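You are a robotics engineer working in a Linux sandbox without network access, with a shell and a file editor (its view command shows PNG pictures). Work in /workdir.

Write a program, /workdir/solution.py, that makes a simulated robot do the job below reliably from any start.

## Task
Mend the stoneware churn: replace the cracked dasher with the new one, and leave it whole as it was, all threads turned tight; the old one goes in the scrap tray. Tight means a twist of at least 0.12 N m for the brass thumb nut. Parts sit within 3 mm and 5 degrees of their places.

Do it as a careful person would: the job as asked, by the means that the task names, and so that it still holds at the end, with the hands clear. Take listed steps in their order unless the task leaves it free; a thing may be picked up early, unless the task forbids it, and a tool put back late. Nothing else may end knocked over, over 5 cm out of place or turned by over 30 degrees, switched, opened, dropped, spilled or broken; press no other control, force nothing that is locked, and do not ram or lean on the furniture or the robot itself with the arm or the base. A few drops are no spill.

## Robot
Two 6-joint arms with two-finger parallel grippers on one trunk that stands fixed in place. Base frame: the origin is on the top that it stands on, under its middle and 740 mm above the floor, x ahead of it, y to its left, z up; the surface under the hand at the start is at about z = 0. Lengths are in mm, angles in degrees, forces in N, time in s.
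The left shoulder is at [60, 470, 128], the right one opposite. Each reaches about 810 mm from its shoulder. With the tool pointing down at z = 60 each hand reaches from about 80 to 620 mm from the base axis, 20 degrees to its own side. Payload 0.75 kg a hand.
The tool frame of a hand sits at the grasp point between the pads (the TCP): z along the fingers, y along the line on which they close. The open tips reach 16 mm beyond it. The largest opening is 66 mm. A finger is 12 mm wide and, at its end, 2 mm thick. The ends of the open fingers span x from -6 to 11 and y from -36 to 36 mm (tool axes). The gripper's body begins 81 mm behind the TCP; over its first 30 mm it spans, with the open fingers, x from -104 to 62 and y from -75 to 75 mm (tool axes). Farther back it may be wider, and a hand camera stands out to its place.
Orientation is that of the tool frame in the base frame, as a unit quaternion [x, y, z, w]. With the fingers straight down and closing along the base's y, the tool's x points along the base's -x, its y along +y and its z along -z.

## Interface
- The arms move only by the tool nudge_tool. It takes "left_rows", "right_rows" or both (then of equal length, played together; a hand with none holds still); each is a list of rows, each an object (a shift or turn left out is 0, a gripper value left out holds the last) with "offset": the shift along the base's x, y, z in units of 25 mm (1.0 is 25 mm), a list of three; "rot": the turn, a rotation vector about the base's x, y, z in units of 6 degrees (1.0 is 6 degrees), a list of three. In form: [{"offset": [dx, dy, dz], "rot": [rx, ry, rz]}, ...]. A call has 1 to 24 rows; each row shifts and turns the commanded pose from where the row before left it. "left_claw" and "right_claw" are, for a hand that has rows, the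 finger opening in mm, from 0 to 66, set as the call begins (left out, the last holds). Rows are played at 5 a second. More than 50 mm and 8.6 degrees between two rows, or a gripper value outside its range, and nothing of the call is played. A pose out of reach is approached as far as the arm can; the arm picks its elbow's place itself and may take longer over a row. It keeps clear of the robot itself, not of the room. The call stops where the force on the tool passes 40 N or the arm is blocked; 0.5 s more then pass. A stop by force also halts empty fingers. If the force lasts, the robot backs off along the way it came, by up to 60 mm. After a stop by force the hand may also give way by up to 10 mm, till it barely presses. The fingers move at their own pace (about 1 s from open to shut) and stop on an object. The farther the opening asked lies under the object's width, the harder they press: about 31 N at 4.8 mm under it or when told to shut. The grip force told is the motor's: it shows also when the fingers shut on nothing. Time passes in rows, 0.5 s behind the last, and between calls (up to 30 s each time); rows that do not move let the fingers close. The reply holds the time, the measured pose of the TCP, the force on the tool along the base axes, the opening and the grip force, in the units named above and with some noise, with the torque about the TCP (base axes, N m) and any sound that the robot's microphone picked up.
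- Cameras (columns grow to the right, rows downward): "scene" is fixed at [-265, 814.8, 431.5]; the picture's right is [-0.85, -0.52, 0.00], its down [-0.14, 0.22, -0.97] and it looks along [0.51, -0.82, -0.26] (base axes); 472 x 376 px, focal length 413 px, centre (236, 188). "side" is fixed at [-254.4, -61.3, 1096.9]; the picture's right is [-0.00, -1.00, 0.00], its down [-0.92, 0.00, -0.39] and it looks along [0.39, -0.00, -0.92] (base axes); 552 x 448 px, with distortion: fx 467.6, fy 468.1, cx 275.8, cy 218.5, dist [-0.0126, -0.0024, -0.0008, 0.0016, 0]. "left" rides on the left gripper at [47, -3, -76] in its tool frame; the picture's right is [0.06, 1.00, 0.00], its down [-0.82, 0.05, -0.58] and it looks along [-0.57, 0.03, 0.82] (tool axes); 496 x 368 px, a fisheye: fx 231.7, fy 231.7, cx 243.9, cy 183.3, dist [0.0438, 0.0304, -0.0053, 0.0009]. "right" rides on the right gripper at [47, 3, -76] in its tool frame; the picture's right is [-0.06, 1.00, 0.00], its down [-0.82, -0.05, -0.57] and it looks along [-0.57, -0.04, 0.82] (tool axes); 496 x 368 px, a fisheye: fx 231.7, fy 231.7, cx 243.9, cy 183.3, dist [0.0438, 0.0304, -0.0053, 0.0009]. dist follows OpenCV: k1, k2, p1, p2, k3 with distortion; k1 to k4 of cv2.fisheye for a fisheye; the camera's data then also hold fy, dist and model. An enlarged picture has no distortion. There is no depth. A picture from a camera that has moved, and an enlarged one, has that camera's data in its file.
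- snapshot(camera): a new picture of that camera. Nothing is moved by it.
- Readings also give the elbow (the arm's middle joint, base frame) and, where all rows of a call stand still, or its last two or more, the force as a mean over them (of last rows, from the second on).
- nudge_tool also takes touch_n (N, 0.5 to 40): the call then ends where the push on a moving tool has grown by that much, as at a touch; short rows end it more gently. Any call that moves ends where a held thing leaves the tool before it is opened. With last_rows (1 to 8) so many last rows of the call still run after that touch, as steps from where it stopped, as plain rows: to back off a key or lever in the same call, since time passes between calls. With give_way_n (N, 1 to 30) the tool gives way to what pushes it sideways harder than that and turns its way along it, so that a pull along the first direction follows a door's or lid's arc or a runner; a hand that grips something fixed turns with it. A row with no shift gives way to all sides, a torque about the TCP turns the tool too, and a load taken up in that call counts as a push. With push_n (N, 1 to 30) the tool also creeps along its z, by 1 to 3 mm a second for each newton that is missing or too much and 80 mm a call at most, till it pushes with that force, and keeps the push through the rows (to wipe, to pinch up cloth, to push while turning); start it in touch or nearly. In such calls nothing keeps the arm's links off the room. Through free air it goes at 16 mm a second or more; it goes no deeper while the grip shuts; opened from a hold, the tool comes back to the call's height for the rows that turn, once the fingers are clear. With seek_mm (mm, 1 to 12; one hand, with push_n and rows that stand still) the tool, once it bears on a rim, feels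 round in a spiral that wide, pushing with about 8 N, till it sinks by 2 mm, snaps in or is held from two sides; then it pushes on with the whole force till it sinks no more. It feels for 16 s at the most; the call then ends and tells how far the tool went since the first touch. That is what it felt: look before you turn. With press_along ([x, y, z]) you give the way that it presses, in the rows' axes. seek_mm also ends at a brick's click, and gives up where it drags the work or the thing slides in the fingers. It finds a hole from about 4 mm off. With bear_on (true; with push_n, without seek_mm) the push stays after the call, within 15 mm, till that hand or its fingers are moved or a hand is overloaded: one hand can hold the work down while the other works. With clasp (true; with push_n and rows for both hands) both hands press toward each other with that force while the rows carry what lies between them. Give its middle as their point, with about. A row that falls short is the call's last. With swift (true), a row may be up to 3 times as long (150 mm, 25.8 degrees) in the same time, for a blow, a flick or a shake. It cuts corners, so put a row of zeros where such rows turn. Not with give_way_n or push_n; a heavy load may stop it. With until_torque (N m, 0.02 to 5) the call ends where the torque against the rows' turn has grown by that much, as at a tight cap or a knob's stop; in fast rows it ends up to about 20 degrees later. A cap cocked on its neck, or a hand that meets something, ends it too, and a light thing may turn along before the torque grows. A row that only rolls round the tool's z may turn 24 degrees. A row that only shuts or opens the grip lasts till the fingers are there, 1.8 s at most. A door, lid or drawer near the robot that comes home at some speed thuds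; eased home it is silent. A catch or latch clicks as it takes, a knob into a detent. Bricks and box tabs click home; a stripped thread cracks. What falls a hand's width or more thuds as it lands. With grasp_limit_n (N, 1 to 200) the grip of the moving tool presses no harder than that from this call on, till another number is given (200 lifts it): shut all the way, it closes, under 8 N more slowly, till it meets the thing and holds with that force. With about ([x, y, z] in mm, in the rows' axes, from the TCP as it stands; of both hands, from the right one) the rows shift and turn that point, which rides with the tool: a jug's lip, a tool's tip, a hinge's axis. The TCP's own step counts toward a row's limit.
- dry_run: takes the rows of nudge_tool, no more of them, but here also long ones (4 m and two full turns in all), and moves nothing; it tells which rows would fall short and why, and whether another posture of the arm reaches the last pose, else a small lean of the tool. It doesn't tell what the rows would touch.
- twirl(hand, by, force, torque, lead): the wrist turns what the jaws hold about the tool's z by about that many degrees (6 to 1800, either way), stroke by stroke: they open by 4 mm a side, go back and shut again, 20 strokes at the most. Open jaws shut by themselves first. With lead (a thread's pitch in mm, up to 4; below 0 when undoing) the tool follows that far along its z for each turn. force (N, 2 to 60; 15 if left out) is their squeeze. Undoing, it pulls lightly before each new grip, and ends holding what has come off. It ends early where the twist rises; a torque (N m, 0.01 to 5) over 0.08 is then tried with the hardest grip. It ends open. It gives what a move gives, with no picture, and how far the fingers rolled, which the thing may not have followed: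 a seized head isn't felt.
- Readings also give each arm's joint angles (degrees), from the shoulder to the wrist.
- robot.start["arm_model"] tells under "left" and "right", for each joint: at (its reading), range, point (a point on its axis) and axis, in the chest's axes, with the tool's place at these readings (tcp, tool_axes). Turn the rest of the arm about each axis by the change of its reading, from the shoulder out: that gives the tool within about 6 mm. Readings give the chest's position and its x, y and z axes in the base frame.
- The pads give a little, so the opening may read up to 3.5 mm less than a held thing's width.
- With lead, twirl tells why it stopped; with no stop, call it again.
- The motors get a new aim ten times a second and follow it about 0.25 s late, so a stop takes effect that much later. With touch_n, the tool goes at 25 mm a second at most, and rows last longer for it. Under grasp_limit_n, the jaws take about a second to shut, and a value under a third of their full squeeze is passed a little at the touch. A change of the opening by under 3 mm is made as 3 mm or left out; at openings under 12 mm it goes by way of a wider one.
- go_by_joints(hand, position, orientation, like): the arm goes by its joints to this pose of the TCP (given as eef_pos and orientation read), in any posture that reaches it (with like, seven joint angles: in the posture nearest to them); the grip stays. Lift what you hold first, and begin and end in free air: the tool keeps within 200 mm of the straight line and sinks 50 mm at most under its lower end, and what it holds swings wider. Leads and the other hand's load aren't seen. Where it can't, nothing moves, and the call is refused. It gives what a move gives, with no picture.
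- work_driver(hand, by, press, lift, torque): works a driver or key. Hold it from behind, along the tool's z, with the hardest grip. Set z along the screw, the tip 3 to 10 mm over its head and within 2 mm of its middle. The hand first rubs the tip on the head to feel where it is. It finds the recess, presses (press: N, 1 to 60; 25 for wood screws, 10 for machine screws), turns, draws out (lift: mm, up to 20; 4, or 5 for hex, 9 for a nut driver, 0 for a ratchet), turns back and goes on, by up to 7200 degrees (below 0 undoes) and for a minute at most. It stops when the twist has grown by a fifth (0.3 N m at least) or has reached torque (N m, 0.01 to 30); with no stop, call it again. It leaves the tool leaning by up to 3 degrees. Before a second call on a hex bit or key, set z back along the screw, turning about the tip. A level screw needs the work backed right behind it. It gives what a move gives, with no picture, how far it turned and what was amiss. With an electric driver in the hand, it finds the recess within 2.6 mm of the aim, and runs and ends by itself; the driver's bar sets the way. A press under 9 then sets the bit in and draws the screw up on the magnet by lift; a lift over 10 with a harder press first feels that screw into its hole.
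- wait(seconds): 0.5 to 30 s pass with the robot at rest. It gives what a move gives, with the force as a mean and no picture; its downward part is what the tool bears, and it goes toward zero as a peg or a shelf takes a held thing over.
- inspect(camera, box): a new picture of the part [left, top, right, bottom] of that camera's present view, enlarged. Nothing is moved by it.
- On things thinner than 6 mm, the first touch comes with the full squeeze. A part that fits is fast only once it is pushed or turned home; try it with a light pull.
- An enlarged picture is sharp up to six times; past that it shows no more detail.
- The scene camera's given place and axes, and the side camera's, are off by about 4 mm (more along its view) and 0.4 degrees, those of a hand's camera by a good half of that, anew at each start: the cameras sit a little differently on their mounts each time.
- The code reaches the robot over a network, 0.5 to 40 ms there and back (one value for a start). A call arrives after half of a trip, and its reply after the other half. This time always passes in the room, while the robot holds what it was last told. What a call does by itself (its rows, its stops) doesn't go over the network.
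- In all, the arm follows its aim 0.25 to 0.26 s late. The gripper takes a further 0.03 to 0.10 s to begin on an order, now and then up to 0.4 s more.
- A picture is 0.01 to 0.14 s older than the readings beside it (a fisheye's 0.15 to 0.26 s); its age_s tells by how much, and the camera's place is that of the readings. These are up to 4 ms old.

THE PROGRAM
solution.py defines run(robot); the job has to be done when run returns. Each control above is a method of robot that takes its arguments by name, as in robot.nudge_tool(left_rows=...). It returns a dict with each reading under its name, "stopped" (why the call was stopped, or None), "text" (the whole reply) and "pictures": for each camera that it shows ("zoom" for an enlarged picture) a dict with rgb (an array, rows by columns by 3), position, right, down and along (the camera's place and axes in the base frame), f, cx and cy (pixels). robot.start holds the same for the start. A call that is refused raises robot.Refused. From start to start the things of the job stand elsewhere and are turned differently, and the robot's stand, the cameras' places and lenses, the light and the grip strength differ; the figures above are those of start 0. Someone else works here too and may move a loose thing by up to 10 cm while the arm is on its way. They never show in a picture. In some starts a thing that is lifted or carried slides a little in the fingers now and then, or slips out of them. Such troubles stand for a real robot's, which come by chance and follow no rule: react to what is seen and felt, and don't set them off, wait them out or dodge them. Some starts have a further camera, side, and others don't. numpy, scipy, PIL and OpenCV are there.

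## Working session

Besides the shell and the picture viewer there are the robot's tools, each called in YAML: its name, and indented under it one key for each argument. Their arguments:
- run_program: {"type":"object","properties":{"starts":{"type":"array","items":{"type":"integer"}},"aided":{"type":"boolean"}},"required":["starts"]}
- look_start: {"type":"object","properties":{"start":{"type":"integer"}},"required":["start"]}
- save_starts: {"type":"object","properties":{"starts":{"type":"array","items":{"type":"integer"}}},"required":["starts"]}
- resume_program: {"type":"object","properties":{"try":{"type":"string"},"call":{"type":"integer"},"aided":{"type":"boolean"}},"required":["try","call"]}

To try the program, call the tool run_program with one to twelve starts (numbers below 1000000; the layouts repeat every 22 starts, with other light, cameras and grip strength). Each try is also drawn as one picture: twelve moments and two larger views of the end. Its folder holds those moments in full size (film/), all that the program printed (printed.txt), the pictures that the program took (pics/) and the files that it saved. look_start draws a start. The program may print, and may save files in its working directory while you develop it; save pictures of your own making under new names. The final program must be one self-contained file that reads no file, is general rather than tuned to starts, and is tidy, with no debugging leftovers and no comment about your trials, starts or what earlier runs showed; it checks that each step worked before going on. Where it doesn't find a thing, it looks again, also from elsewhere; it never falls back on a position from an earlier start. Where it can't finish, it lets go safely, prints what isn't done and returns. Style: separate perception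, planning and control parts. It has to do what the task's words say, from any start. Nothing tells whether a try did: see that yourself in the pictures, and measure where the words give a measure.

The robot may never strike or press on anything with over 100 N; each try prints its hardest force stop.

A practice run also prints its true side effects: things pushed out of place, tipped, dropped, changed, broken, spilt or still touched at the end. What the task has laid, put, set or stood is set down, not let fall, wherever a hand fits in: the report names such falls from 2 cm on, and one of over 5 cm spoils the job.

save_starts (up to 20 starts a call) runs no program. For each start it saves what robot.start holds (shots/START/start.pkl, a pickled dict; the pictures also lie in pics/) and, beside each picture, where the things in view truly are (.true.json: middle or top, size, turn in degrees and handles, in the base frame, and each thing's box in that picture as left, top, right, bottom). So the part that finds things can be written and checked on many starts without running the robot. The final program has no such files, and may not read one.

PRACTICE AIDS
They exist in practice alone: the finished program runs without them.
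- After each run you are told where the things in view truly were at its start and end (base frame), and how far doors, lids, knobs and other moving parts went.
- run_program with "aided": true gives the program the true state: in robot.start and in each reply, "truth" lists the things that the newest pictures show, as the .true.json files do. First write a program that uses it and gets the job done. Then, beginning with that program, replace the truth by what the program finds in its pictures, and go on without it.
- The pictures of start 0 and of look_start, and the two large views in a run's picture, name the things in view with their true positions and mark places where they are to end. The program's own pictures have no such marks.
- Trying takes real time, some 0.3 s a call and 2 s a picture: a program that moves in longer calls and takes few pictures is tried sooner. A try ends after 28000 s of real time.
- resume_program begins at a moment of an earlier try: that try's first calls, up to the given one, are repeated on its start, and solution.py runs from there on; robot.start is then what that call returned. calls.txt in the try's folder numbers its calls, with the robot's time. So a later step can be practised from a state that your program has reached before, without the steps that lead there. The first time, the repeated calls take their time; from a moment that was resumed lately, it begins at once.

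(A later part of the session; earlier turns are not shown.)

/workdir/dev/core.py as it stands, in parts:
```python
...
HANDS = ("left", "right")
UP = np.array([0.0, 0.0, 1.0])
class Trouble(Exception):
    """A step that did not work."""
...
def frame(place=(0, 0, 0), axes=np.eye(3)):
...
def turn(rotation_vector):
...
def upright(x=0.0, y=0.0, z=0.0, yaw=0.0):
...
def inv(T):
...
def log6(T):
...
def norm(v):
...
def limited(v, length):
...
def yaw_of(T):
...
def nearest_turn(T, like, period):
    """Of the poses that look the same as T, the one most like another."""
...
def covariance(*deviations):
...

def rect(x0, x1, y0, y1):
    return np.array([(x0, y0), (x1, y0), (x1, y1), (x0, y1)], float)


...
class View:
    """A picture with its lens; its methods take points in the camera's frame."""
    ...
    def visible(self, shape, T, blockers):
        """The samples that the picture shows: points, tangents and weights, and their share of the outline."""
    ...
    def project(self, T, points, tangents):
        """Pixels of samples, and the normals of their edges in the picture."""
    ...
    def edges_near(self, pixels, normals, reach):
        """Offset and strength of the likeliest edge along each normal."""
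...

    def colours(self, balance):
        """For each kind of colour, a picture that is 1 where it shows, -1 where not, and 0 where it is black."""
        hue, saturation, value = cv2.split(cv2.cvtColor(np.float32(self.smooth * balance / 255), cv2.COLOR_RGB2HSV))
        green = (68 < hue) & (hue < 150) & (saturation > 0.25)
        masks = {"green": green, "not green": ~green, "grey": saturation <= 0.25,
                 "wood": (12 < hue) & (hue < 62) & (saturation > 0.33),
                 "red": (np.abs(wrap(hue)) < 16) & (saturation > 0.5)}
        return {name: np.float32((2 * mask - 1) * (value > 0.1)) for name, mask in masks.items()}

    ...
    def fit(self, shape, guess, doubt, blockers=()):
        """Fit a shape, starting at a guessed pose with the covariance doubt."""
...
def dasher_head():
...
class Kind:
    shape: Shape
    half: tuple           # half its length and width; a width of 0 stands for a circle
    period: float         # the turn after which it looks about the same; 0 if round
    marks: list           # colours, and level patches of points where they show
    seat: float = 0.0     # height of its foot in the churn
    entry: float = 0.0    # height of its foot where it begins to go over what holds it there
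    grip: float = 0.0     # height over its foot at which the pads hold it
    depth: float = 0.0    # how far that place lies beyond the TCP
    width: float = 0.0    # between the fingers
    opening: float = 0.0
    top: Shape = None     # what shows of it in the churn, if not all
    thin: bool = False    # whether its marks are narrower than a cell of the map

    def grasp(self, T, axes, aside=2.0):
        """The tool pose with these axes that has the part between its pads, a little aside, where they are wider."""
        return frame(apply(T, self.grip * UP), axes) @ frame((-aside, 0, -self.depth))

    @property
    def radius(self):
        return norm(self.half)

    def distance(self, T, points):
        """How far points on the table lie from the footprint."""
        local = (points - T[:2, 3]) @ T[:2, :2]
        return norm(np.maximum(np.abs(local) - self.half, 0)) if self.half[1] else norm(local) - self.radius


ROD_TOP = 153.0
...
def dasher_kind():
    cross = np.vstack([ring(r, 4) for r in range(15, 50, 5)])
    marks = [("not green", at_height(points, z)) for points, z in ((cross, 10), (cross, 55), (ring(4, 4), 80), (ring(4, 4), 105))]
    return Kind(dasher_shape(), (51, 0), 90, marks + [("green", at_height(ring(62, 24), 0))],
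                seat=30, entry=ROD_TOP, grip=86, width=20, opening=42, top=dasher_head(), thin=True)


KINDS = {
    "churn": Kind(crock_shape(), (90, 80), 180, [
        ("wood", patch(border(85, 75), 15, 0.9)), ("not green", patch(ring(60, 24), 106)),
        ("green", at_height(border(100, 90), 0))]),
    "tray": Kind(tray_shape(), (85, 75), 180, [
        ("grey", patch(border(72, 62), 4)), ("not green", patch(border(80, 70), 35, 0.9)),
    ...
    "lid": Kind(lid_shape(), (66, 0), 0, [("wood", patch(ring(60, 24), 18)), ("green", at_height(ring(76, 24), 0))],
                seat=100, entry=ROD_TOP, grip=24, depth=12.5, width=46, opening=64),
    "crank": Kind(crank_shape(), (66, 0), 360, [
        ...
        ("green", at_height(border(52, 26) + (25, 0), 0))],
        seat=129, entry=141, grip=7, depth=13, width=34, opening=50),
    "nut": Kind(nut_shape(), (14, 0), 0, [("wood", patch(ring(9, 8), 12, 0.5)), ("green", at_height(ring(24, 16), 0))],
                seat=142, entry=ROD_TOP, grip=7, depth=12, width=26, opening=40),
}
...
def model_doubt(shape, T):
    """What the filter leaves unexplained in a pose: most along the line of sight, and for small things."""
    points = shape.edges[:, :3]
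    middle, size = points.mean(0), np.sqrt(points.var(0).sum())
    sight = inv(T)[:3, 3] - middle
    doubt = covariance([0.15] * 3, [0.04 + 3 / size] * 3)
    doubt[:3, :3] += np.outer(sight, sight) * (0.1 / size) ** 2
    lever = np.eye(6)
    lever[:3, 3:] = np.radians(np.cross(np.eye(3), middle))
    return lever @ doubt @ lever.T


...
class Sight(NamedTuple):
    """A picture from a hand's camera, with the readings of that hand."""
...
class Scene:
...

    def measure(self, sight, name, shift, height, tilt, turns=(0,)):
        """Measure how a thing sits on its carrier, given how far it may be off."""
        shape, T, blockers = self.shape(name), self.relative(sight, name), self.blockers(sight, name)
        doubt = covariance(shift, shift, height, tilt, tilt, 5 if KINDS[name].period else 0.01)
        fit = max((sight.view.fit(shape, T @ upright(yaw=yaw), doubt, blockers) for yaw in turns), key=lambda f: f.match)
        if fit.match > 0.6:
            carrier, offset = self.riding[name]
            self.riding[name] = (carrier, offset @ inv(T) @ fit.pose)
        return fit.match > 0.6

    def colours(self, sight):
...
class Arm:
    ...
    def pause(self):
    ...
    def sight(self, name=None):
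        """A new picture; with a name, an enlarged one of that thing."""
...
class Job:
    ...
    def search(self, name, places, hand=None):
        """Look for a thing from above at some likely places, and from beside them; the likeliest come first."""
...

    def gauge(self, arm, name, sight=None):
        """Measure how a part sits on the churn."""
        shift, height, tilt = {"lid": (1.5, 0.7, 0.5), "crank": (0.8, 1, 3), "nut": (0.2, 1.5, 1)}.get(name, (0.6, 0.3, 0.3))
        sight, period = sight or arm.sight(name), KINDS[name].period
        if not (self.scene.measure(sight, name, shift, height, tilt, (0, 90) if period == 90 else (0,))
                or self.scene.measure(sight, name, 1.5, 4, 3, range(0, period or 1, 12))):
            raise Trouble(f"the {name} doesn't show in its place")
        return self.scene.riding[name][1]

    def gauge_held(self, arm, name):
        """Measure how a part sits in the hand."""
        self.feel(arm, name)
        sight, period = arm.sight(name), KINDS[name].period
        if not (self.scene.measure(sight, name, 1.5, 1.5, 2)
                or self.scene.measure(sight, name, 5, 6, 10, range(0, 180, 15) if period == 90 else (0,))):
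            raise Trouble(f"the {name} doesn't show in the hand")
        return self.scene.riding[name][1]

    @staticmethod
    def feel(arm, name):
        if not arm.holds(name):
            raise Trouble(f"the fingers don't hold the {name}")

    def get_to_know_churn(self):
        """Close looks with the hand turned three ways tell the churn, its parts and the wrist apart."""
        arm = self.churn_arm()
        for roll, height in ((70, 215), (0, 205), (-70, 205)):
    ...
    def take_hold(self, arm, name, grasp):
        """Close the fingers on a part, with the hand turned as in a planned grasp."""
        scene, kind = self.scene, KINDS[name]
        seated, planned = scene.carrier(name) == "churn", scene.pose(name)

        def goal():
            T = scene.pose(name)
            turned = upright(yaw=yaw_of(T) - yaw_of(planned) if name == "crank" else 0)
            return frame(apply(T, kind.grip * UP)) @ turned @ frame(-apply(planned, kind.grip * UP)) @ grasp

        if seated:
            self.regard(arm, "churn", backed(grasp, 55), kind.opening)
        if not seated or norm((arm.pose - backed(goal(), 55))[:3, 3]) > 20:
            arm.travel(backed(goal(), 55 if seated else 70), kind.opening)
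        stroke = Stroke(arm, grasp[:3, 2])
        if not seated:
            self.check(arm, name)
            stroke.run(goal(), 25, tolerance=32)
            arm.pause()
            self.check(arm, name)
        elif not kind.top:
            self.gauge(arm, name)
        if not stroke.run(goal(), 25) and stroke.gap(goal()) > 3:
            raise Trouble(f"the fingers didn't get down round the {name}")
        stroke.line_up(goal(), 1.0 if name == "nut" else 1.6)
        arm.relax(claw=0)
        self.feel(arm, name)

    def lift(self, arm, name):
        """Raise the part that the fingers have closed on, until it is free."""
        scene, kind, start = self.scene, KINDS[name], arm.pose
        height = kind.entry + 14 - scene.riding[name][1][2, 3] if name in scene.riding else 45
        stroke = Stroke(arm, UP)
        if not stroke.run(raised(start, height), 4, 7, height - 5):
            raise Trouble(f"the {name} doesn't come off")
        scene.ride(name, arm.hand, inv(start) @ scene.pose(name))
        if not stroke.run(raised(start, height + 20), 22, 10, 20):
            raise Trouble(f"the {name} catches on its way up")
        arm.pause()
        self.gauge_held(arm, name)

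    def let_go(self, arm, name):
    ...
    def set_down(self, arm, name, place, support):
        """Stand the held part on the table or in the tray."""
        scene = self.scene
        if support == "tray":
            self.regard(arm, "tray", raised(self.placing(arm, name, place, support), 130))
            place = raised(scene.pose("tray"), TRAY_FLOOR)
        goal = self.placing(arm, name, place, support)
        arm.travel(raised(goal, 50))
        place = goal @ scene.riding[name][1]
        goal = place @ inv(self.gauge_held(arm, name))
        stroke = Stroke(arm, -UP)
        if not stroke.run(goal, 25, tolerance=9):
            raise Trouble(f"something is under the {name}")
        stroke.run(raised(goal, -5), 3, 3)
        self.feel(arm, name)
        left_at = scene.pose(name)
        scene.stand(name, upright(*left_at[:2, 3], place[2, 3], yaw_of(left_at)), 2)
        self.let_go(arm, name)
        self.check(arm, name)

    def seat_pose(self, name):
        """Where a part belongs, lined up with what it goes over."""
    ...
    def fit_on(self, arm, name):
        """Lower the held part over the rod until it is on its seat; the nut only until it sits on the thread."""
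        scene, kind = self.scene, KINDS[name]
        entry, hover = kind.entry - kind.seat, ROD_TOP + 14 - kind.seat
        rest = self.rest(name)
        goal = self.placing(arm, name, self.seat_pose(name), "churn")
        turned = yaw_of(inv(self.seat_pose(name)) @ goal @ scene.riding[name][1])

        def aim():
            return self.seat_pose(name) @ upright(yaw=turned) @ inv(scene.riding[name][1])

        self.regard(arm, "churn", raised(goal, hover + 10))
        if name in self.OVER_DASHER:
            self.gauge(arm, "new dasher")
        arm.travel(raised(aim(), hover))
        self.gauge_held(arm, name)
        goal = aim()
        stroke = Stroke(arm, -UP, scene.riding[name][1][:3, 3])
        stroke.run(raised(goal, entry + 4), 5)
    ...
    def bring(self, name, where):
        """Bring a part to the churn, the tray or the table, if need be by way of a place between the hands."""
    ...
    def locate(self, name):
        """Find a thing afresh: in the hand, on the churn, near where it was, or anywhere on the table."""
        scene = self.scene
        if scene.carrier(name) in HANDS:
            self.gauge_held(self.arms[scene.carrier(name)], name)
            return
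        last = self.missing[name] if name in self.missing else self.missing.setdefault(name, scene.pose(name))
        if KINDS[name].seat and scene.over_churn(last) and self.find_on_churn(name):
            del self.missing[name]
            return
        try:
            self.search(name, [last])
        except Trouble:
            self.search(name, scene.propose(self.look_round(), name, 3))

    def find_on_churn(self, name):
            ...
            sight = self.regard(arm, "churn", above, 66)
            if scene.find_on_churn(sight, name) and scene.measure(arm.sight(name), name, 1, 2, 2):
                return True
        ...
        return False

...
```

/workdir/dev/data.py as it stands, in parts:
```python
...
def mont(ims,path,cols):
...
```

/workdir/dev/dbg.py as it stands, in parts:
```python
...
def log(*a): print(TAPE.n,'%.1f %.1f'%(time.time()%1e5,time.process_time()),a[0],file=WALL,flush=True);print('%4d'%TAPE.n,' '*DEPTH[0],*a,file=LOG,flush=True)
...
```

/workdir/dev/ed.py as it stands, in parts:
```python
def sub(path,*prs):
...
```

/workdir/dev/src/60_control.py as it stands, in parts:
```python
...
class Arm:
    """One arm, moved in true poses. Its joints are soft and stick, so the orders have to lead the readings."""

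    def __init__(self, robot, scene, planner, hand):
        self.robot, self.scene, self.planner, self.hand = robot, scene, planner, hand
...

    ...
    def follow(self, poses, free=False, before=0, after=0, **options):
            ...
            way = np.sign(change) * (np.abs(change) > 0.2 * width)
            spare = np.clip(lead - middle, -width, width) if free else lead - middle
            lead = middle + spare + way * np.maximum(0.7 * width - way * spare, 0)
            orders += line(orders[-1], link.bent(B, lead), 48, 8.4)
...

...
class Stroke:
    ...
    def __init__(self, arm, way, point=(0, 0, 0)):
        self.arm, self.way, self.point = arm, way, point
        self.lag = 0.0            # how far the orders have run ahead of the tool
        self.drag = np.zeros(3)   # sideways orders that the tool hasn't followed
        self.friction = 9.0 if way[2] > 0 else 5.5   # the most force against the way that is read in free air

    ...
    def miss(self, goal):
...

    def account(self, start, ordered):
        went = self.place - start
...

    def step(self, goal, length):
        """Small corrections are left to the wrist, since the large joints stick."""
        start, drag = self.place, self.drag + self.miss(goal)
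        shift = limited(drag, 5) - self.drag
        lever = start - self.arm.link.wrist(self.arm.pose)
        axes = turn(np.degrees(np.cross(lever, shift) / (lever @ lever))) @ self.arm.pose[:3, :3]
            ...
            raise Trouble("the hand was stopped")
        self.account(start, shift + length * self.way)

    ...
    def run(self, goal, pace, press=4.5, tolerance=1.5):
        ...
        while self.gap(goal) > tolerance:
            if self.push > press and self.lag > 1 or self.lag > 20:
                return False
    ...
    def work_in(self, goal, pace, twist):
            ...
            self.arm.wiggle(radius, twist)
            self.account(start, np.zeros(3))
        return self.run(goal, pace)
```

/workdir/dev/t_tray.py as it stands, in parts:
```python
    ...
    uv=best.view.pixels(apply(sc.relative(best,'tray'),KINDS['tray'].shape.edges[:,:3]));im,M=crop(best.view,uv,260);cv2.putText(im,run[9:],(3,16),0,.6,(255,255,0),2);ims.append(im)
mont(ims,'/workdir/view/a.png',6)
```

```bash
cd /workdir/dev; export OMP_NUM_THREADS=1 OPENBLAS_NUM_THREADS=1; cat > t_held.py <<'E'
import pickle,glob,sys,time,collections
from core import *
np.set_printoptions(precision=1,suppress=True,linewidth=220)
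def load():
    out=[]
    for f in sorted(glob.glob('/workdir/dev/meas/*')):
        for x in pickle.load(open(f,'rb')):
            if x['carrier'] in HANDS and x['ok']:
                v=View.__new__(View);vars(v).update(x['view']);v.smooth=cv2.GaussianBlur(v.rgb.astype(np.float32),(0,0),0.7);x['v']=v;x['run']=f[-15:-4];out.append(x)
    return out
def about(p,doubt):
    L=np.eye(6);L[:3,3:]=np.radians(np.cross(np.eye(3),p));return L@doubt@L.T
def A(x,G):
    k=KINDS[x['name']];v=x['v'];y=5 if k.period else .01
    f=v.fit(k.shape,G,covariance(1.5,1.5,1.5,2,2,y),x['blockers'])
    if f.match>.6:return f
    return max((v.fit(k.shape,G@upright(yaw=t),covariance(5,5,6,10,10,y),x['blockers']) for t in (range(0,180,15) if k.period==90 else (0,))),key=lambda f:f.match)
def B(x,G,enough=.8):
    k=KINDS[x['name']];v=x['v'];y=5 if k.period else .01
    d=about(k.grip*UP,covariance(1.5,1.5,2,3,3,y))
    f=v.fit(k.shape,G,d,x['blockers'])
    if f.match>enough:return f
    ax=(inv(G)@inv(x['mount']))[:3,1];P=frame(k.grip*UP)
    gs=[G@P@frame((0,0,-s),turn(ax*p))@inv(P)@upright(yaw=t) for s in (-3,2,7) for p in (-10,0,10) for t in ((-24,-12,0,12,24) if k.period==90 else (-12,0,12) if k.period else (0,))]
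    fs=sorted([f]+[v.fit(k.shape,g,d,x['blockers']) for g in gs],key=lambda f:-f.match)[:3]
    return max((v.fit(k.shape,f.pose,d,x['blockers']) for f in fs),key=lambda f:f.match)
if __name__=='__main__':
    rng=np.random.default_rng(0);res=collections.defaultdict(list)
    for x in load():
        k=KINDS[x['name']];T=x['T'];ax=(inv(T)@inv(x['mount']))[:3,1];P=frame(k.grip*UP)
        for rep in range(2):
            s=rng.uniform(0,12 if k.period==90 else 4);p=rng.normal()*6;t=rng.normal()*10*bool(k.period)
            G=T@P@frame((*rng.normal(size=2),s),turn(ax*p))@inv(P)@upright(yaw=t)
            for S in (A,B):
                t0=time.time();f=S(x,G);e=log6(inv(T)@nearest_turn(f.pose,T,k.period))
                good=norm(e[:2])<1 and abs(e[2])<1.5 and norm(e[3:5])<2 and abs(e[5])<2
                res[x['name'][-6:],S.__name__].append((good and f.match>.6,not good and f.match>.6,time.time()-t0))
                if S is B and not good:print(x['run'],x['n'],x['name'],'%.0f %.0f %.0f'%(s,p,t),'m %.2f'%f.match,e)
    for k,v in sorted(res.items()):print(k,len(v),np.mean(v,0).round(2).tolist())
E
python t_held.py
```

```text
/017_start0 133 nut 4 8 0 m 0.85 [-1.2 -0.7  1.7 -1.2  1.9 -0. ]
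/019_start2 90 nut 3 10 0 m 0.84 [-0.  -1.4  1.8 -2.7  0.2 -0. ]
/019_start4 103 nut 4 8 0 m 0.81 [-1.2  0.6  1.5  1.4  2.   0. ]
/019_start4 175 old dasher 8 -6 6 m 0.48 [ 3.8  1.   1.2  0.5 -1.4 -2.6]
/019_start4 179 old dasher 12 -8 -6 m 0.38 [-3.6 -2.6  0.1 -1.4  1.8 -5.1]
/020_start4 169 old dasher 8 -6 6 m 0.58 [ 1.5  0.8  0.4  0.4 -0.6  2.2]
/020_start4 299 crank 2 -9 21 m 0.68 [ 0.  -0.  -0.  -0.1 -0.1 32.2]
/020_start4 304 crank 1 -2 -30 m 0.72 [  0.1  -0.   -0.1   0.1  -0.3 -45.1]
021_start15 119 crank 1 -3 18 m 0.66 [-0.   0.   0.1  0.1 -0.1 18.3]
/021_start5 233 new dasher 11 8 5 m 0.61 [ 0.2  1.7  0.2  0.7 -0.3  4.5]
/021_start5 387 nut 3 8 0 m 0.80 [ 1.2  0.2  1.5  0.4 -2.1 -0. ]
('crank', 'A') 32 [0.44, 0.03, 0.03]
('crank', 'B') 32 [0.91, 0.09, 0.39]
('dasher', 'A') 38 [0.16, 0.0, 0.29]
('dasher', 'B') 38 [0.89, 0.03, 1.05]
('lid', 'A') 34 [0.85, 0.06, 0.03]
('lid', 'B') 34 [1.0, 0.0, 0.14]
('nut', 'A') 50 [0.78, 0.1, 0.02]
('nut', 'B') 50 [0.92, 0.08, 0.05]
```

```bash
cd /workdir/dev; export OMP_NUM_THREADS=1 OPENBLAS_NUM_THREADS=1; cp -r src src_v2; cat ed.py; cat > /tmp/e.py <<'E'
import sys;sys.path.insert(0,'/workdir/dev')
from ed import sub
sub('src/60_control.py',
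('''    """One arm, moved in true poses. Its joints are soft and stick, so the orders have to lead the readings."""
''','''    """One arm, moved in true poses. Its joints are soft and stick, so the orders have to lead the readings."""
    MOST_LEAD = np.array([np.inf, np.inf, np.inf, 0.9, 0.9, np.inf])   # so that the wrist gives way sideways
'''),
('''            spare = np.clip(lead - middle, -width, width) if free else lead - middle
''','''            most = width if free else self.MOST_LEAD
            spare = np.clip(lead - middle, -most, most)
'''),
('''        self.lag = 0.0            # how far the orders have run ahead of the tool
        self.drag = np.zeros(3)   # sideways orders that the tool hasn't followed
''','''        self.lag = 0.0   # how far the orders have run ahead of the tool
'''),
(('''    def account(self, start, ordered):''','''    def step('''),'''    def account(self, start, length):
        went = (self.place - start) @ self.way
        self.lag = max(0.0, self.lag + length - went)
        if went > max(2.0, 0.9 * length):
            self.lag, self.friction = 0.0, self.friction + np.clip(self.push, 0, 1)

'''),
('''        start, drag = self.place, self.drag + self.miss(goal)
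        shift = limited(drag, 5) - self.drag
''','''        start, shift = self.place, limited(self.miss(goal), 5)
'''),
('self.account(start, shift + length * self.way)','self.account(start, length)'),
('self.account(start, np.zeros(3))','self.account(start, 0)'),
('if self.push > press and self.lag > 1 or self.lag > 20:','if self.push > press + 9 * (self.lag < 1) or self.lag > 20:'),
)
E
python /tmp/e.py; sed -n '/^class Stroke/,$p' src/60_control.py | head -50
cat > /tmp/p.py <<'E'
import re,glob,collections
import numpy as np
v=[]
for f in sorted(glob.glob('/workdir/runs/0[12][01789]_*/log.txt')):
    for l in open(f):
        m=re.search(r'lag ([\d.]+) push (-?\d+)',l)
        if m and float(m[1])<1 and int(m[2])>=6:print(f[14:25],re.sub(' +',' ',l.strip())[:150])
E
python /tmp/p.py
```

```text
def sub(path,*prs):
    s=open(path).read()
    for a,b in prs:
        if isinstance(a,tuple):a=s[s.index(a[0]):s.index(a[1],s.index(a[0])+1) if a[1] else None]
        assert s.count(a)==1,(path,a,s.count(a));s=s.replace(a,b)
    open(path,'w').write(s)
class Stroke:
    """A straight move in small steps that holds a point of the tool on its line and notices when it is held up."""

    def __init__(self, arm, way, point=(0, 0, 0)):
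        self.arm, self.way, self.point = arm, way, point
        self.lag = 0.0   # how far the orders have run ahead of the tool
        self.friction = 9.0 if way[2] > 0 else 5.5   # the most force against the way that is read in free air

    @property
    def place(self):
        return apply(self.arm.pose, self.point)

    @property
    def push(self):
        return -self.way @ self.arm.force - self.friction

    def sideways(self, vector):
        return vector - (vector @ self.way) * self.way

    def gap(self, goal):
        return (apply(goal, self.point) - self.place) @ self.way

    def miss(self, goal):
        return self.sideways(apply(goal, self.point) - self.place)

    def account(self, start, length):
        went = (self.place - start) @ self.way
        self.lag = max(0.0, self.lag + length - went)
        if went > max(2.0, 0.9 * length):
            self.lag, self.friction = 0.0, self.friction + np.clip(self.push, 0, 1)

    def step(self, goal, length):
        """Small corrections are left to the wrist, since the large joints stick."""
        start, shift = self.place, limited(self.miss(goal), 5)
        lever = start - self.arm.link.wrist(self.arm.pose)
        axes = turn(np.degrees(np.cross(lever, shift) / (lever @ lever))) @ self.arm.pose[:3, :3]
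        lean = limited(self.sideways(turn_of(axes @ goal[:3, :3].T)), 0.7)
        target = frame(start + shift + length * self.way, turn(lean) @ goal[:3, :3]) @ frame(-np.array(self.point))
        if not self.arm.move(target):
            raise Trouble("the hand was stopped")
        self.account(start, length)

    def line_up(self, goal, tolerance, depth=np.inf):
        """Correct what is amiss sideways and, if a tolerance for the depth is given, along the way."""
        for _ in range(5):
            gap = self.gap(goal) * (abs(self.gap(goal)) > depth)
            if norm(self.miss(goal)) < tolerance and not gap:
                break
            self.step(goal, gap)

020_start4/ 90 . r s3.0 <[ 421.1 -210.2 18.2]|169 t0.8> [ 2 2 13] gap 4.5 [ 0.3 -0.2] lag 0.0 push 7
020_start4/ 229 . r s3.0 <[184. -12.4 115.3]|-110 t0.2> [ 1 6 14] gap 3.7 [-0.6 -0.7] lag 0.0 push 7
021_start15 87 . r s3.0 <[ 120.5 -291.1 18.1]|-98 t1.2> [ 1 -6 22] gap 5.3 [-0.5 1. ] lag 0.9 push 16
021_start15 101 . r s3.0 <[ 119.9 -290.1 18. ]|-113 t2.1> [-1 -1 14] gap 6.6 [0.4 0.6] lag 0.4 push 8
021_start15 126 . r s3.0 <[ -0.4 -188.4 18.3]|-78 t5.7> [-2 -1 14] gap 3.6 [ 0. -0.1] lag 0.7 push 9
```

```bash
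cd /workdir/dev; export OMP_NUM_THREADS=1 OPENBLAS_NUM_THREADS=1; cat > /tmp/e.py <<'E'
import sys;sys.path.insert(0,'/workdir/dev')
from ed import sub
sub('src/60_control.py',('press + 9 * (self.lag < 1)','press + 4 * (self.lag < 1)'))
sub('src/10_geometry.py',('''def rect(''','''def turning_about(point, doubt):
    """The covariance of a pose, from one whose turns are about some point of the body."""
    lever = np.eye(6)
    lever[:3, 3:] = np.radians(np.cross(np.eye(3), point))
    return lever @ doubt @ lever.T


def rect('''))
sub('src/30_estimate.py',('''    lever = np.eye(6)
    lever[:3, 3:] = np.radians(np.cross(np.eye(3), middle))
    return lever @ doubt @ lever.T
''','''    return turning_about(middle, doubt)
'''))
sub('src/25_parts.py',
('''    grip: float = 0.0 ''','''    play: tuple = ()      # how far it may be off there: sideways, in height and in tilt
    grip: float = 0.0 '''),
('seat=30, entry=ROD_TOP, grip=86,','seat=30, entry=ROD_TOP, play=(0.6, 0.3, 0.3), grip=86,'),
('seat=100, entry=ROD_TOP, grip=24,','seat=100, entry=ROD_TOP, play=(1.5, 0.7, 0.5), grip=24,'),
('seat=129, entry=141, grip=7,','seat=129, entry=141, play=(0.8, 1, 3), grip=7,'),
('seat=142, entry=ROD_TOP, grip=7,','seat=142, entry=ROD_TOP, play=(0.2, 1.5, 1), grip=7,'),
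(' opening=42, top=dasher_head(), thin=True)',' opening=42,\n                top=dasher_head(), thin=True)'),
)
sub('src/40_scene.py',
(('''    def measure(''','''    def colours('''),'''    def slips(self, name):
        """How a part may be off on its carrier: a covariance, the poses that look nearly alike, and larger slips."""
        kind, (carrier, offset) = KINDS[name], self.riding[name]
        spin = 5 if kind.period else 0.01
        turns = {0: [0], 90: range(-24, 25, 12), 360: range(-48, 49, 12)}[kind.period]
        if carrier == "churn":
            return (covariance(np.repeat(kind.play, (2, 1, 2)), spin), [np.eye(4)],
                    [upright(z=z, yaw=yaw) for z in (0, -3, 3)[:1 if kind.top else 3] for yaw in turns])
        grip, hinge = frame(kind.grip * UP), offset[1, :3]
        return (turning_about(kind.grip * UP, covariance(1.5, 1.5, 2, 3, 3, spin)),
                [upright(yaw=yaw) for yaw in (0, 90)[:2 if kind.period == 90 else 1]],
                [grip @ frame(z * UP, turn(swing * hinge)) @ inv(grip) @ upright(yaw=yaw)
                 for z in (2, -2, -6, -10) for swing in (0, -10, 10) for yaw in turns])

    def measure(self, sight, name):
        """Measure how a part sits on the churn or in the hand. Tells whether it shows."""
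        shape, T, blockers = self.shape(name), self.relative(sight, name), self.blockers(sight, name)
        doubt, twins, slips = self.slips(name)

        def best(guesses, count=1):
            return sorted((sight.view.fit(shape, G, doubt, blockers) for G in guesses), key=lambda fit: -fit.match)[:count]

        fit, = best(T @ twin for twin in twins)
        if fit.match < 0.8:
            other, = best(rough.pose @ twin for rough in best((T @ slip for slip in slips), 3) for twin in twins)
            fit = other if other.match > fit.match + 0.07 else fit
        if norm(log6(inv(T) @ fit.pose)) > 3:
            fit, = best([fit.pose])
        if fit.match > 0.6:
            carrier, offset = self.riding[name]
            self.riding[name] = (carrier, offset @ inv(T) @ fit.pose)
        return fit.match > 0.6

'''))
sub('src/70_job.py',
(('''    def gauge(self''','''    @staticmethod'''),'''    def gauge(self, arm, name, sight=None):
        """Measure how a part sits on the churn or in the hand."""
        if self.scene.carrier(name) == arm.hand:
            self.feel(arm, name)
        if not self.scene.measure(sight or arm.sight(name), name):
            raise Trouble(f"the {name} doesn't show where it should")
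        return self.scene.riding[name][1]

'''),
('''        arm.pause()
        self.gauge_held(arm, name)
''','''        arm.pause()
        self.gauge(arm, name)
'''),
('''        goal = place @ inv(self.gauge_held(arm, name))
''','''        self.feel(arm, name)
        scene.measure(arm.sight(name), name)
        goal = place @ inv(scene.riding[name][1])
'''),
('''        turned = yaw_of(inv(self.seat_pose(name)) @ goal @ scene.riding[name][1])

        def aim():
            return self.seat_pose(name) @ upright(yaw=turned) @ inv(scene.riding[name][1])
''','''        turned = upright(yaw=yaw_of(inv(self.seat_pose(name)) @ goal @ scene.riding[name][1]))

        def aim():
            offset = scene.riding[name][1]
            return nearest_turn(self.seat_pose(name) @ turned, goal @ offset, kind.period) @ inv(offset)
'''),
('''        self.gauge_held(arm, name)
        goal = aim()''','''        self.gauge(arm, name)
        goal = aim()'''),
('''            self.gauge_held(self.arms[scene.carrier(name)], name)
''','''            if not scene.measure(self.arms[scene.carrier(name)].sight(name), name):
                self.bring(name, "table")
'''),
('scene.measure(arm.sight(name), name, 1, 2, 2)','scene.measure(arm.sight(name), name)'),
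)
E
python /tmp/e.py; python build.py dbg.py tape.py
cat > t_meas.py <<'E'
# all recorded measure() calls, with the present code: as they were, and after a random slip
import pickle,glob,sys,time,collections
from core import *
np.set_printoptions(precision=1,suppress=True,linewidth=220)
class S(Scene):
    def __init__(s,x,G):
        s.x=x;s.riding={x['name']:(x['carrier'],x['mount']@G if x['carrier'] in HANDS else G)};s.G=G;s.o=s.riding[x['name']][1]
    def relative(s,*a):return s.G
    def blockers(s,*a):return s.x['blockers']
    def result(s):return s.G@inv(s.o)@s.riding[s.x['name']][1]
rng=np.random.default_rng(0);res=collections.defaultdict(list)
for f in sorted(glob.glob('/workdir/dev/meas/02*')):
    for x in pickle.load(open(f,'rb')):
        if x['name']=='stud':continue
        v=View.__new__(View);vars(v).update(x['view']);v.smooth=cv2.GaussianBlur(v.rgb.astype(np.float32),(0,0),0.7)
        k=KINDS[x['name']];T=x['T'];held=x['carrier'] in HANDS;gs=[x['before']]
        if held and x['ok']:
            ax=(inv(T)@inv(x['mount']))[:3,1];P=frame(k.grip*UP)
            gs.append(T@P@frame((*rng.normal(size=2),rng.uniform(0,12 if k.period==90 else 4)),turn(ax*rng.normal()*6))@inv(P)@upright(yaw=rng.normal()*10*bool(k.period)))
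        for i,G in enumerate(gs):
            s=S(x,G);t0=time.time();ok=s.measure(Sight('left',0,0,v),x['name']);e=log6(inv(T)@nearest_turn(s.result(),T,k.period))
            good=norm(e[:2])<1 and abs(e[2])<1.5 and norm(e[3:5])<2 and abs(e[5])<2
            res[x['name'][-6:],held,i].append((good and ok,not good and ok,time.time()-t0))
            if not(good and ok) :print(f[-14:-4],x['n'],x['name'],held,i,x['ok'],ok,e)
for k,v in sorted(res.items()):print(k,len(v),np.mean(v,0).round(2).tolist())
E
python t_meas.py
```

```text
020_start2 114 crank False 0 False False [ 0. -0. -0.  0.  0.  0.]
020_start2 114 crank False 0 False False [ 0. -0. -0.  0.  0.  0.]
020_start2 115 crank False 0 False False [0. 0. 0. 0. 0. 0.]
020_start2 115 crank False 0 False False [0. 0. 0. 0. 0. 0.]
020_start2 116 crank False 0 False False [0. 0. 0. 0. 0. 0.]
020_start2 116 crank False 0 False False [0. 0. 0. 0. 0. 0.]
020_start2 164 crank False 0 False False [-0.  0. -0. -0. -0. -0.]
020_start2 164 crank False 0 False False [-0.  0. -0. -0. -0. -0.]
020_start2 165 crank False 0 False False [-0.  0.  0. -0. -0. -0.]
020_start2 165 crank False 0 False False [-0.  0.  0. -0. -0. -0.]
020_start2 166 crank False 0 False False [ 0.  0.  0. -0. -0. -0.]
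020_start2 166 crank False 0 False False [ 0.  0.  0. -0. -0. -0.]
020_start2 220 crank False 0 False False [-0.  0.  0.  0.  0. -0.]
020_start2 220 crank False 0 False False [-0.  0.  0.  0.  0. -0.]
020_start2 221 crank False 0 False False [ 0. -0.  0.  0.  0. -0.]
020_start2 221 crank False 0 False False [ 0. -0.  0.  0.  0. -0.]
020_start2 222 crank False 0 False False [-0. -0.  0.  0.  0. -0.]
020_start2 222 crank False 0 False False [-0. -0.  0.  0.  0. -0.]
020_start2 270 crank False 0 False False [ 0.  0.  0.  0. -0.  0.]
020_start2 270 crank False 0 False False [ 0.  0.  0.  0. -0.  0.]
020_start2 271 crank False 0 False False [ 0.  0.  0.  0. -0.  0.]
020_start2 271 crank False 0 False False [ 0.  0.  0.  0. -0.  0.]
020_start2 272 crank False 0 False False [-0.  0. -0.  0. -0.  0.]
020_start2 272 crank False 0 False False [-0.  0. -0.  0. -0.  0.]
020_start4 165 old dasher True 0 True False [ 1.2  0.1 -0.1 -0.2 -0.2  6.2]
020_start4 192 new dasher True 0 False True [ 0.2 -0.2  0.1 -0.  -0.1  3.8]
020_start4 196 new dasher True 1 True True [-0.1  2.1  0.4  0.9 -0.   0.1]
020_start4 208 new dasher True 1 True False [ 2.3 -4.4  5.5 -3.6 -1.  18.2]
020_start4 263 new dasher False 0 True True [ -0.   -0.1   0.   -0.    0.  -29.9]
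020_start4 299 crank True 1 True True [ 0.   0.  -0.  -0.  -0.1 60.3]
020_start4 304 crank True 1 True True [ 0.  -0.  -0.  -0.1 -0.1 59.9]
21_start15 119 crank True 1 True True [-0.   0.   0.   0.1 -0.2 60. ]
21_start15 121 crank True 1 True True [ 0.  -0.  -0.  -0.3 -0.  60.3]
21_start15 173 old dasher True 0 False True [  0.6  -0.5  -0.3  -0.3  -0.5 -10.7]
21_start15 205 old dasher True 0 False True [-0.3  0.6 -0.3  0.4  0.3  8.8]
21_start15 205 old dasher True 0 False True [-0.3  0.6 -0.3  0.4  0.3  8.8]
21_start15 206 old dasher True 0 False True [-0.3  0.6 -0.3  0.4  0.3  8.8]
21_start15 206 old dasher True 0 False True [-0.3  0.6 -0.3  0.4  0.3  8.8]
21_start15 207 old dasher True 0 False True [-0.3  0.6 -0.3  0.4  0.3  8.8]
21_start15 207 old dasher True 0 False True [-0.3  0.6 -0.3  0.4  0.3  8.8]
21_start15 208 old dasher True 0 False True [-0.3  0.6 -0.3  0.4  0.3  8.8]
21_start15 208 old dasher True 0 False True [-0.3  0.6 -0.3  0.4  0.3  8.8]
21_start15 209 old dasher True 0 False True [-0.3  0.6 -0.3  0.4  0.3  8.8]
21_start15 209 old dasher True 0 False True [-0.3  0.6 -0.3  0.4  0.3  8.8]
21_start15 210 old dasher True 0 False True [-0.3  0.6 -0.3  0.4  0.3  8.8]
21_start15 210 old dasher True 0 False True [-0.3  0.6 -0.3  0.4  0.3  8.8]
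021_start5 124 crank True 1 True True [ 0.   0.  -0.  -0.1 -0.2 60. ]
021_start5 266 new dasher False 0 True True [  0.1   0.1   0.    0.   -0.  -29.9]
021_start5 328 crank True 1 True True [  0.   -0.    0.1   0.1  -0.3 -60.2]
021_start5 333 crank True 1 True True [  0.   -0.    0.    0.1  -0.4 -60.1]
('crank', False, 0) 48 [0.5, 0.0, 0.34]
('crank', True, 0) 10 [1.0, 0.0, 0.03]
('crank', True, 1) 10 [0.3, 0.7, 1.85]
('dasher', False, 0) 6 [0.67, 0.33, 0.07]
('dasher', True, 0) 31 [0.52, 0.45, 0.94]
('dasher', True, 1) 17 [0.88, 0.06, 1.67]
('lid', False, 0) 18 [1.0, 0.0, 0.02]
('lid', True, 0) 11 [1.0, 0.0, 0.03]
('lid', True, 1) 11 [1.0, 0.0, 0.22]
('nut', False, 0) 55 [1.0, 0.0, 0.06]
('nut', True, 0) 19 [1.0, 0.0, 0.02]
('nut', True, 1) 19 [1.0, 0.0, 0.06]
```

```bash
cd /workdir/dev; export OMP_NUM_THREADS=1 OPENBLAS_NUM_THREADS=1; cat > /tmp/a.py <<'E'
import sys;sys.path.insert(0,'/workdir/dev')
from t_held import *
from ba2 import draw
from data import mont
ims=[]
for x in load():
    if (x['run'][-10:],x['n']) in (('020_start4',165),('020_start4',208),('019_start4',175)):
        k=KINDS[x['name']];v=x['v']
        f=v.fit(k.shape,x['T'],covariance(1,1,1,1,1,2),x['blockers']);print(x['n'],f.match,f.seen,log6(inv(x['before'])@x['T']))
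        im=cv2.resize(v.rgb,None,fx=1,fy=1);P,tg,w,_=v.visible(k.shape,x['T'],x['blockers']);uv,n=v.project(x['T'],P,tg);off,st=v.edges_near(uv,n,2)
        im=np.uint8(255*(im/255)**.6)
        for q,o,s in zip(uv,off,st):cv2.circle(im,tuple(np.round(q).astype(int)),2,(0,255,255) if abs(o)<1 and s>5 else (255,0,255),-1)
        ims.append(im)
mont(ims,'/workdir/view/a.png',3)
E
python /tmp/a.py
```

```text
175 0.9037703273182247 0.7803803435590869 [-0.1  0.3  2.7  0.   0.4  1.4]
165 0.8848681736658259 0.6928485323725363 [-1.2 -0.   0.1  0.2  0.2 -6.2]
208 0.9724264397576181 0.7186259297853155 [ 0.  0. -0.  0. -0.  0.]Traceback (most recent call last):
  File "/tmp/a.py", line 14, in <module>
    mont(ims,'/workdir/view/a.png',3)
    ~~~~^^^^^^^^^^^^^^^^^^^^^^^^^^^^^
  File "/workdir/dev/data.py", line 32, in mont
    cv2.imwrite(path,np.vstack([np.hstack(ims[r:r+cols]) for r in range(0,len(ims),cols)])[:,:,::-1])
                                ~~~~~~~~~^^^^^^^^^^^^^^^
    return _nx.concatenate(arrs, 1, dtype=dtype, casting=casting)
           ~~~~~~~~~~~~~~~^^^^^^^^^^^^^^^^^^^^^^^^^^^^^^^^^^^^^^^
ValueError: all the input array dimensions except for the concatenation axis must match exactly, but along dimension 0, the array at index 0 has size 496 and the array at index 1 has size 368
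```

View /workdir/view/a.png

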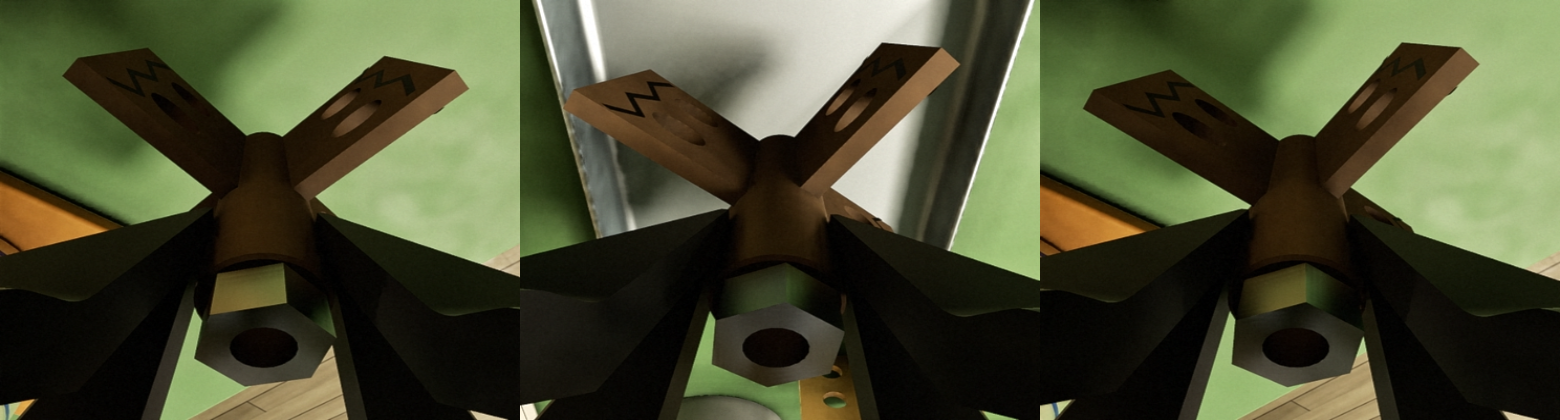

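```bash
cd /workdir/dev; export OMP_NUM_THREADS=1 OPENBLAS_NUM_THREADS=1; cat > /tmp/e.py <<'E'
import sys;sys.path.insert(0,'/workdir/dev')
from ed import sub
sub('src/20_shapes.py',('''    @property
    def good(self):''','''    @property
    def merit(self):
        """For comparing poses that hide more or less of a thing."""
        return self.match * np.sqrt(self.seen)

    @property
    def good(self):'''))
sub('src/40_scene.py',
('''        turns = {0: [0], 90: range(-24, 25, 12), 360: range(-48, 49, 12)}[kind.period]
''','''        turns = sorted(range(-30, 31, 6), key=abs) if kind.period else [0]
'''),
(('''        def best(guesses''','''        if fit.match > 0.6:'''),'''        def best(guesses):
            fits = []
            for guess in guesses:
                fits.append(sight.view.fit(shape, guess, doubt, blockers))
                if fits[-1].match > 0.85 and fits[-1].seen > 0.9 * fits[0].seen and len(fits) >= len(twins):
                    break
            return max(fits, key=lambda fit: fit.merit)

        fit = best(T @ twin for twin in twins)
        if fit.match < 0.8:
            slipped = best(T @ slip for slip in slips).pose
            other = best(slipped @ twin for twin in twins)
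            fit = other if other.merit > fit.merit + 0.06 else fit
        if norm(log6(inv(T) @ fit.pose)) > 3:
            fit = best([fit.pose])
'''))
E
python /tmp/e.py; python build.py dbg.py tape.py; python t_meas.py | grep -v 'False False'
```

```text
020_start4 192 new dasher True 0 False True [ 0.2 -0.2  0.1 -0.  -0.1  3.8]
020_start4 263 new dasher False 0 True True [ -0.   -0.1   0.   -0.    0.  -29.9]
21_start15 173 old dasher True 0 False True [  0.6  -0.5  -0.3  -0.3  -0.5 -10.7]
21_start15 205 old dasher True 0 False True [-0.3  0.6 -0.3  0.4  0.3  8.8]
21_start15 205 old dasher True 0 False True [-0.3  0.6 -0.3  0.4  0.3  8.8]
21_start15 206 old dasher True 0 False True [-0.3  0.6 -0.3  0.4  0.3  8.8]
21_start15 206 old dasher True 0 False True [-0.3  0.6 -0.3  0.4  0.3  8.8]
21_start15 207 old dasher True 0 False True [-0.3  0.6 -0.3  0.4  0.3  8.8]
21_start15 207 old dasher True 0 False True [-0.3  0.6 -0.3  0.4  0.3  8.8]
21_start15 208 old dasher True 0 False True [-0.3  0.6 -0.3  0.4  0.3  8.8]
21_start15 208 old dasher True 0 False True [-0.3  0.6 -0.3  0.4  0.3  8.8]
21_start15 209 old dasher True 0 False True [-0.3  0.6 -0.3  0.4  0.3  8.8]
21_start15 209 old dasher True 0 False True [-0.3  0.6 -0.3  0.4  0.3  8.8]
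21_start15 210 old dasher True 0 False True [-0.3  0.6 -0.3  0.4  0.3  8.8]
21_start15 210 old dasher True 0 False True [-0.3  0.6 -0.3  0.4  0.3  8.8]
021_start5 266 new dasher False 0 True True [  0.1   0.1   0.    0.   -0.  -29.9]
('crank', False, 0) 48 [0.5, 0.0, 0.33]
('crank', True, 0) 10 [1.0, 0.0, 0.03]
('crank', True, 1) 10 [1.0, 0.0, 0.33]
('dasher', False, 0) 6 [0.67, 0.33, 0.04]
('dasher', True, 0) 31 [0.55, 0.45, 0.12]
('dasher', True, 1) 17 [1.0, 0.0, 1.48]
('lid', False, 0) 18 [1.0, 0.0, 0.02]
('lid', True, 0) 11 [1.0, 0.0, 0.03]
('lid', True, 1) 11 [1.0, 0.0, 0.11]
('nut', False, 0) 55 [1.0, 0.0, 0.05]
('nut', True, 0) 19 [1.0, 0.0, 0.02]
('nut', True, 1) 19 [1.0, 0.0, 0.03]
```

```bash
cd /workdir/dev; export OMP_NUM_THREADS=1 OPENBLAS_NUM_THREADS=1; cat > /tmp/a.py <<'E'
import sys;sys.path.insert(0,'/workdir/dev')
from t_held import *
for x in load():
    k=KINDS[x['name']];v=x['v']
    if k.period==90:print(x['run'],x['n'],x['name'],['%.2f'%v.fit(k.shape,x['T']@upright(yaw=t),turning_about(86*UP,covariance(1.5,1.5,2,3,3,5)),x['blockers']).match for t in (0,90)])
E
python /tmp/a.py; python mock.py 0 5 2>&1 | tail -5
```

```text
/019_start4 175 old dasher ['0.89', '0.74']
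/019_start4 179 old dasher ['0.89', '0.71']
/020_start4 165 old dasher ['0.90', '0.78']
/020_start4 169 old dasher ['0.93', '0.80']
/020_start4 192 new dasher ['0.96', '0.82']
/020_start4 196 new dasher ['0.97', '0.82']
/020_start4 200 new dasher ['0.97', '0.84']
/020_start4 204 new dasher ['0.97', '0.82']
/020_start4 208 new dasher ['0.97', '0.83']
/020_start4 212 new dasher ['0.97', '0.82']
/020_start4 217 new dasher ['0.97', '0.83']
021_start15 173 old dasher ['0.95', '0.80']
021_start15 175 old dasher ['0.95', '0.81']
021_start15 201 old dasher ['0.93', '0.78']
021_start15 212 old dasher ['0.93', '0.77']
/021_start5 181 old dasher ['0.84', '0.72']
/021_start5 185 old dasher ['0.88', '0.70']
/021_start5 229 new dasher ['0.99', '0.87']
/021_start5 233 new dasher ['0.97', '0.86']
The churn is mended.
0 sim 428s calls 309 pics 81 cpu 8s nut:l r244/-149/0 crank:l r246/-22/0 lid:l r246/0/0 old:l r246/0/0 old:r r542/-19/0 new:l r492/0/0 lid:l r308/0/0 crank:l r315/-14/0 nut:l r314/-39/0 nut:l r244/149/0
The churn is mended.
5 sim 402s calls 282 pics 76 cpu 8s nut:l r503/-149/0 crank:l r505/-45/0 lid:l r503/0/10 old:r r518/0/10 new:r r298/0/20 lid:l r297/0/10 crank:l r302/-29/0 nut:l r291/0/10 nut:l r503/149/0
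```

run_program:
  starts: [37,31]
  aided: true

```text
start 37: the program ran to its end; ended at 765 s after 589 calls; force stops 0; side effects: none; picture: runs/022_start37/film.png
truly, at the start (base frame, mm): stoneware churn middle [197.0, -111.0, 77.0], turned 103.0 degrees; new dasher middle [114.0, 80.0, 56.0], turned 82.0 degrees; wooden churn lid middle [197.0, -111.0, 114.0], turned 103.0 degrees; red churn crank middle [191.0, -85.0, 149.0], turned 103.0 degrees; brass thumb nut middle [197.0, -111.0, 148.0], turned 103.0 degrees; crock scrap top [68.0, 248.0, 4.0], turned 83.0 degrees
truly, at the end (base frame, mm): stoneware churn middle [196.0, -113.0, 77.0], turned 102.0 degrees; new dasher middle [195.0, -113.0, 86.0], turned 103.0 degrees; wooden churn lid middle [196.0, -113.0, 114.0], turned 104.0 degrees; red churn crank middle [190.0, -88.0, 149.0], turned 102.0 degrees; brass thumb nut middle [196.0, -113.0, 148.0], turned -175.0 degrees; cracked dasher middle [65.0, 252.0, 60.0], turned 39.0 degrees; crock scrap top [68.0, 248.0, 4.0], turned 83.0 degrees
Setback: the new dasher didn't go down to its seat.
Setback: the churn doesn't show where it was.
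Setback: the churn doesn't show where it was.
Setback: the churn doesn't show where it was.
Setback: the nut is stuck above its seat.
Setback: the nut is stuck above its seat.
Setback: the nut is stuck above its seat.
Setback: the nut is stuck above its seat.
Not done: put the nut on and tighten it; look the churn over.

start 31: the program ran to its end; ended at 606 s after 455 calls; force stops 0; side effects: none; picture: runs/022_start31/film.png
truly, at the start (base frame, mm): stoneware churn middle [215.0, 8.0, 77.0], turned -101.0 degrees; new dasher middle [37.0, -141.0, 56.0], turned -98.0 degrees; wooden churn lid middle [215.0, 8.0, 114.0], turned -101.0 degrees; red churn crank middle [210.0, -18.0, 149.0], turned -101.0 degrees; brass thumb nut middle [215.0, 8.0, 148.0], turned -101.0 degrees; crock scrap top [236.0, -295.0, 4.0], turned -88.0 degrees; leaflet middle [508.0, -178.0, 133.0], turned -85.0 degrees; scrap tray middle [236.0, -295.0, 18.0], turned -88.0 degrees
truly, at the end (base frame, mm): stoneware churn middle [216.0, 10.0, 77.0], turned -100.0 degrees; new dasher middle [215.0, 10.0, 86.0], turned -103.0 degrees; wooden churn lid middle [215.0, 11.0, 114.0], turned -100.0 degrees; red churn crank middle [210.0, -16.0, 149.0], turned -103.0 degrees; brass thumb nut middle [216.0, 10.0, 150.0], turned -85.0 degrees; cracked dasher middle [241.0, -290.0, 60.0], turned -104.0 degrees; crock scrap top [236.0, -295.0, 4.0], turned -88.0 degrees; scrap tray middle [236.0, -295.0, 18.0], turned -88.0 degrees; leaflet middle [508.0, -178.0, 133.0], turned -85.0 degrees
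Setback: the nut doesn't show where it should.
Setback: the nut doesn't show where it should.
Setback: the nut doesn't show where it should.
Setback: the nut doesn't show where it should.
Setback: the nut doesn't show where it should.
Setback: no hand can bring the nut to its place.
Not done: put the nut on and tighten it; look the churn over.
```

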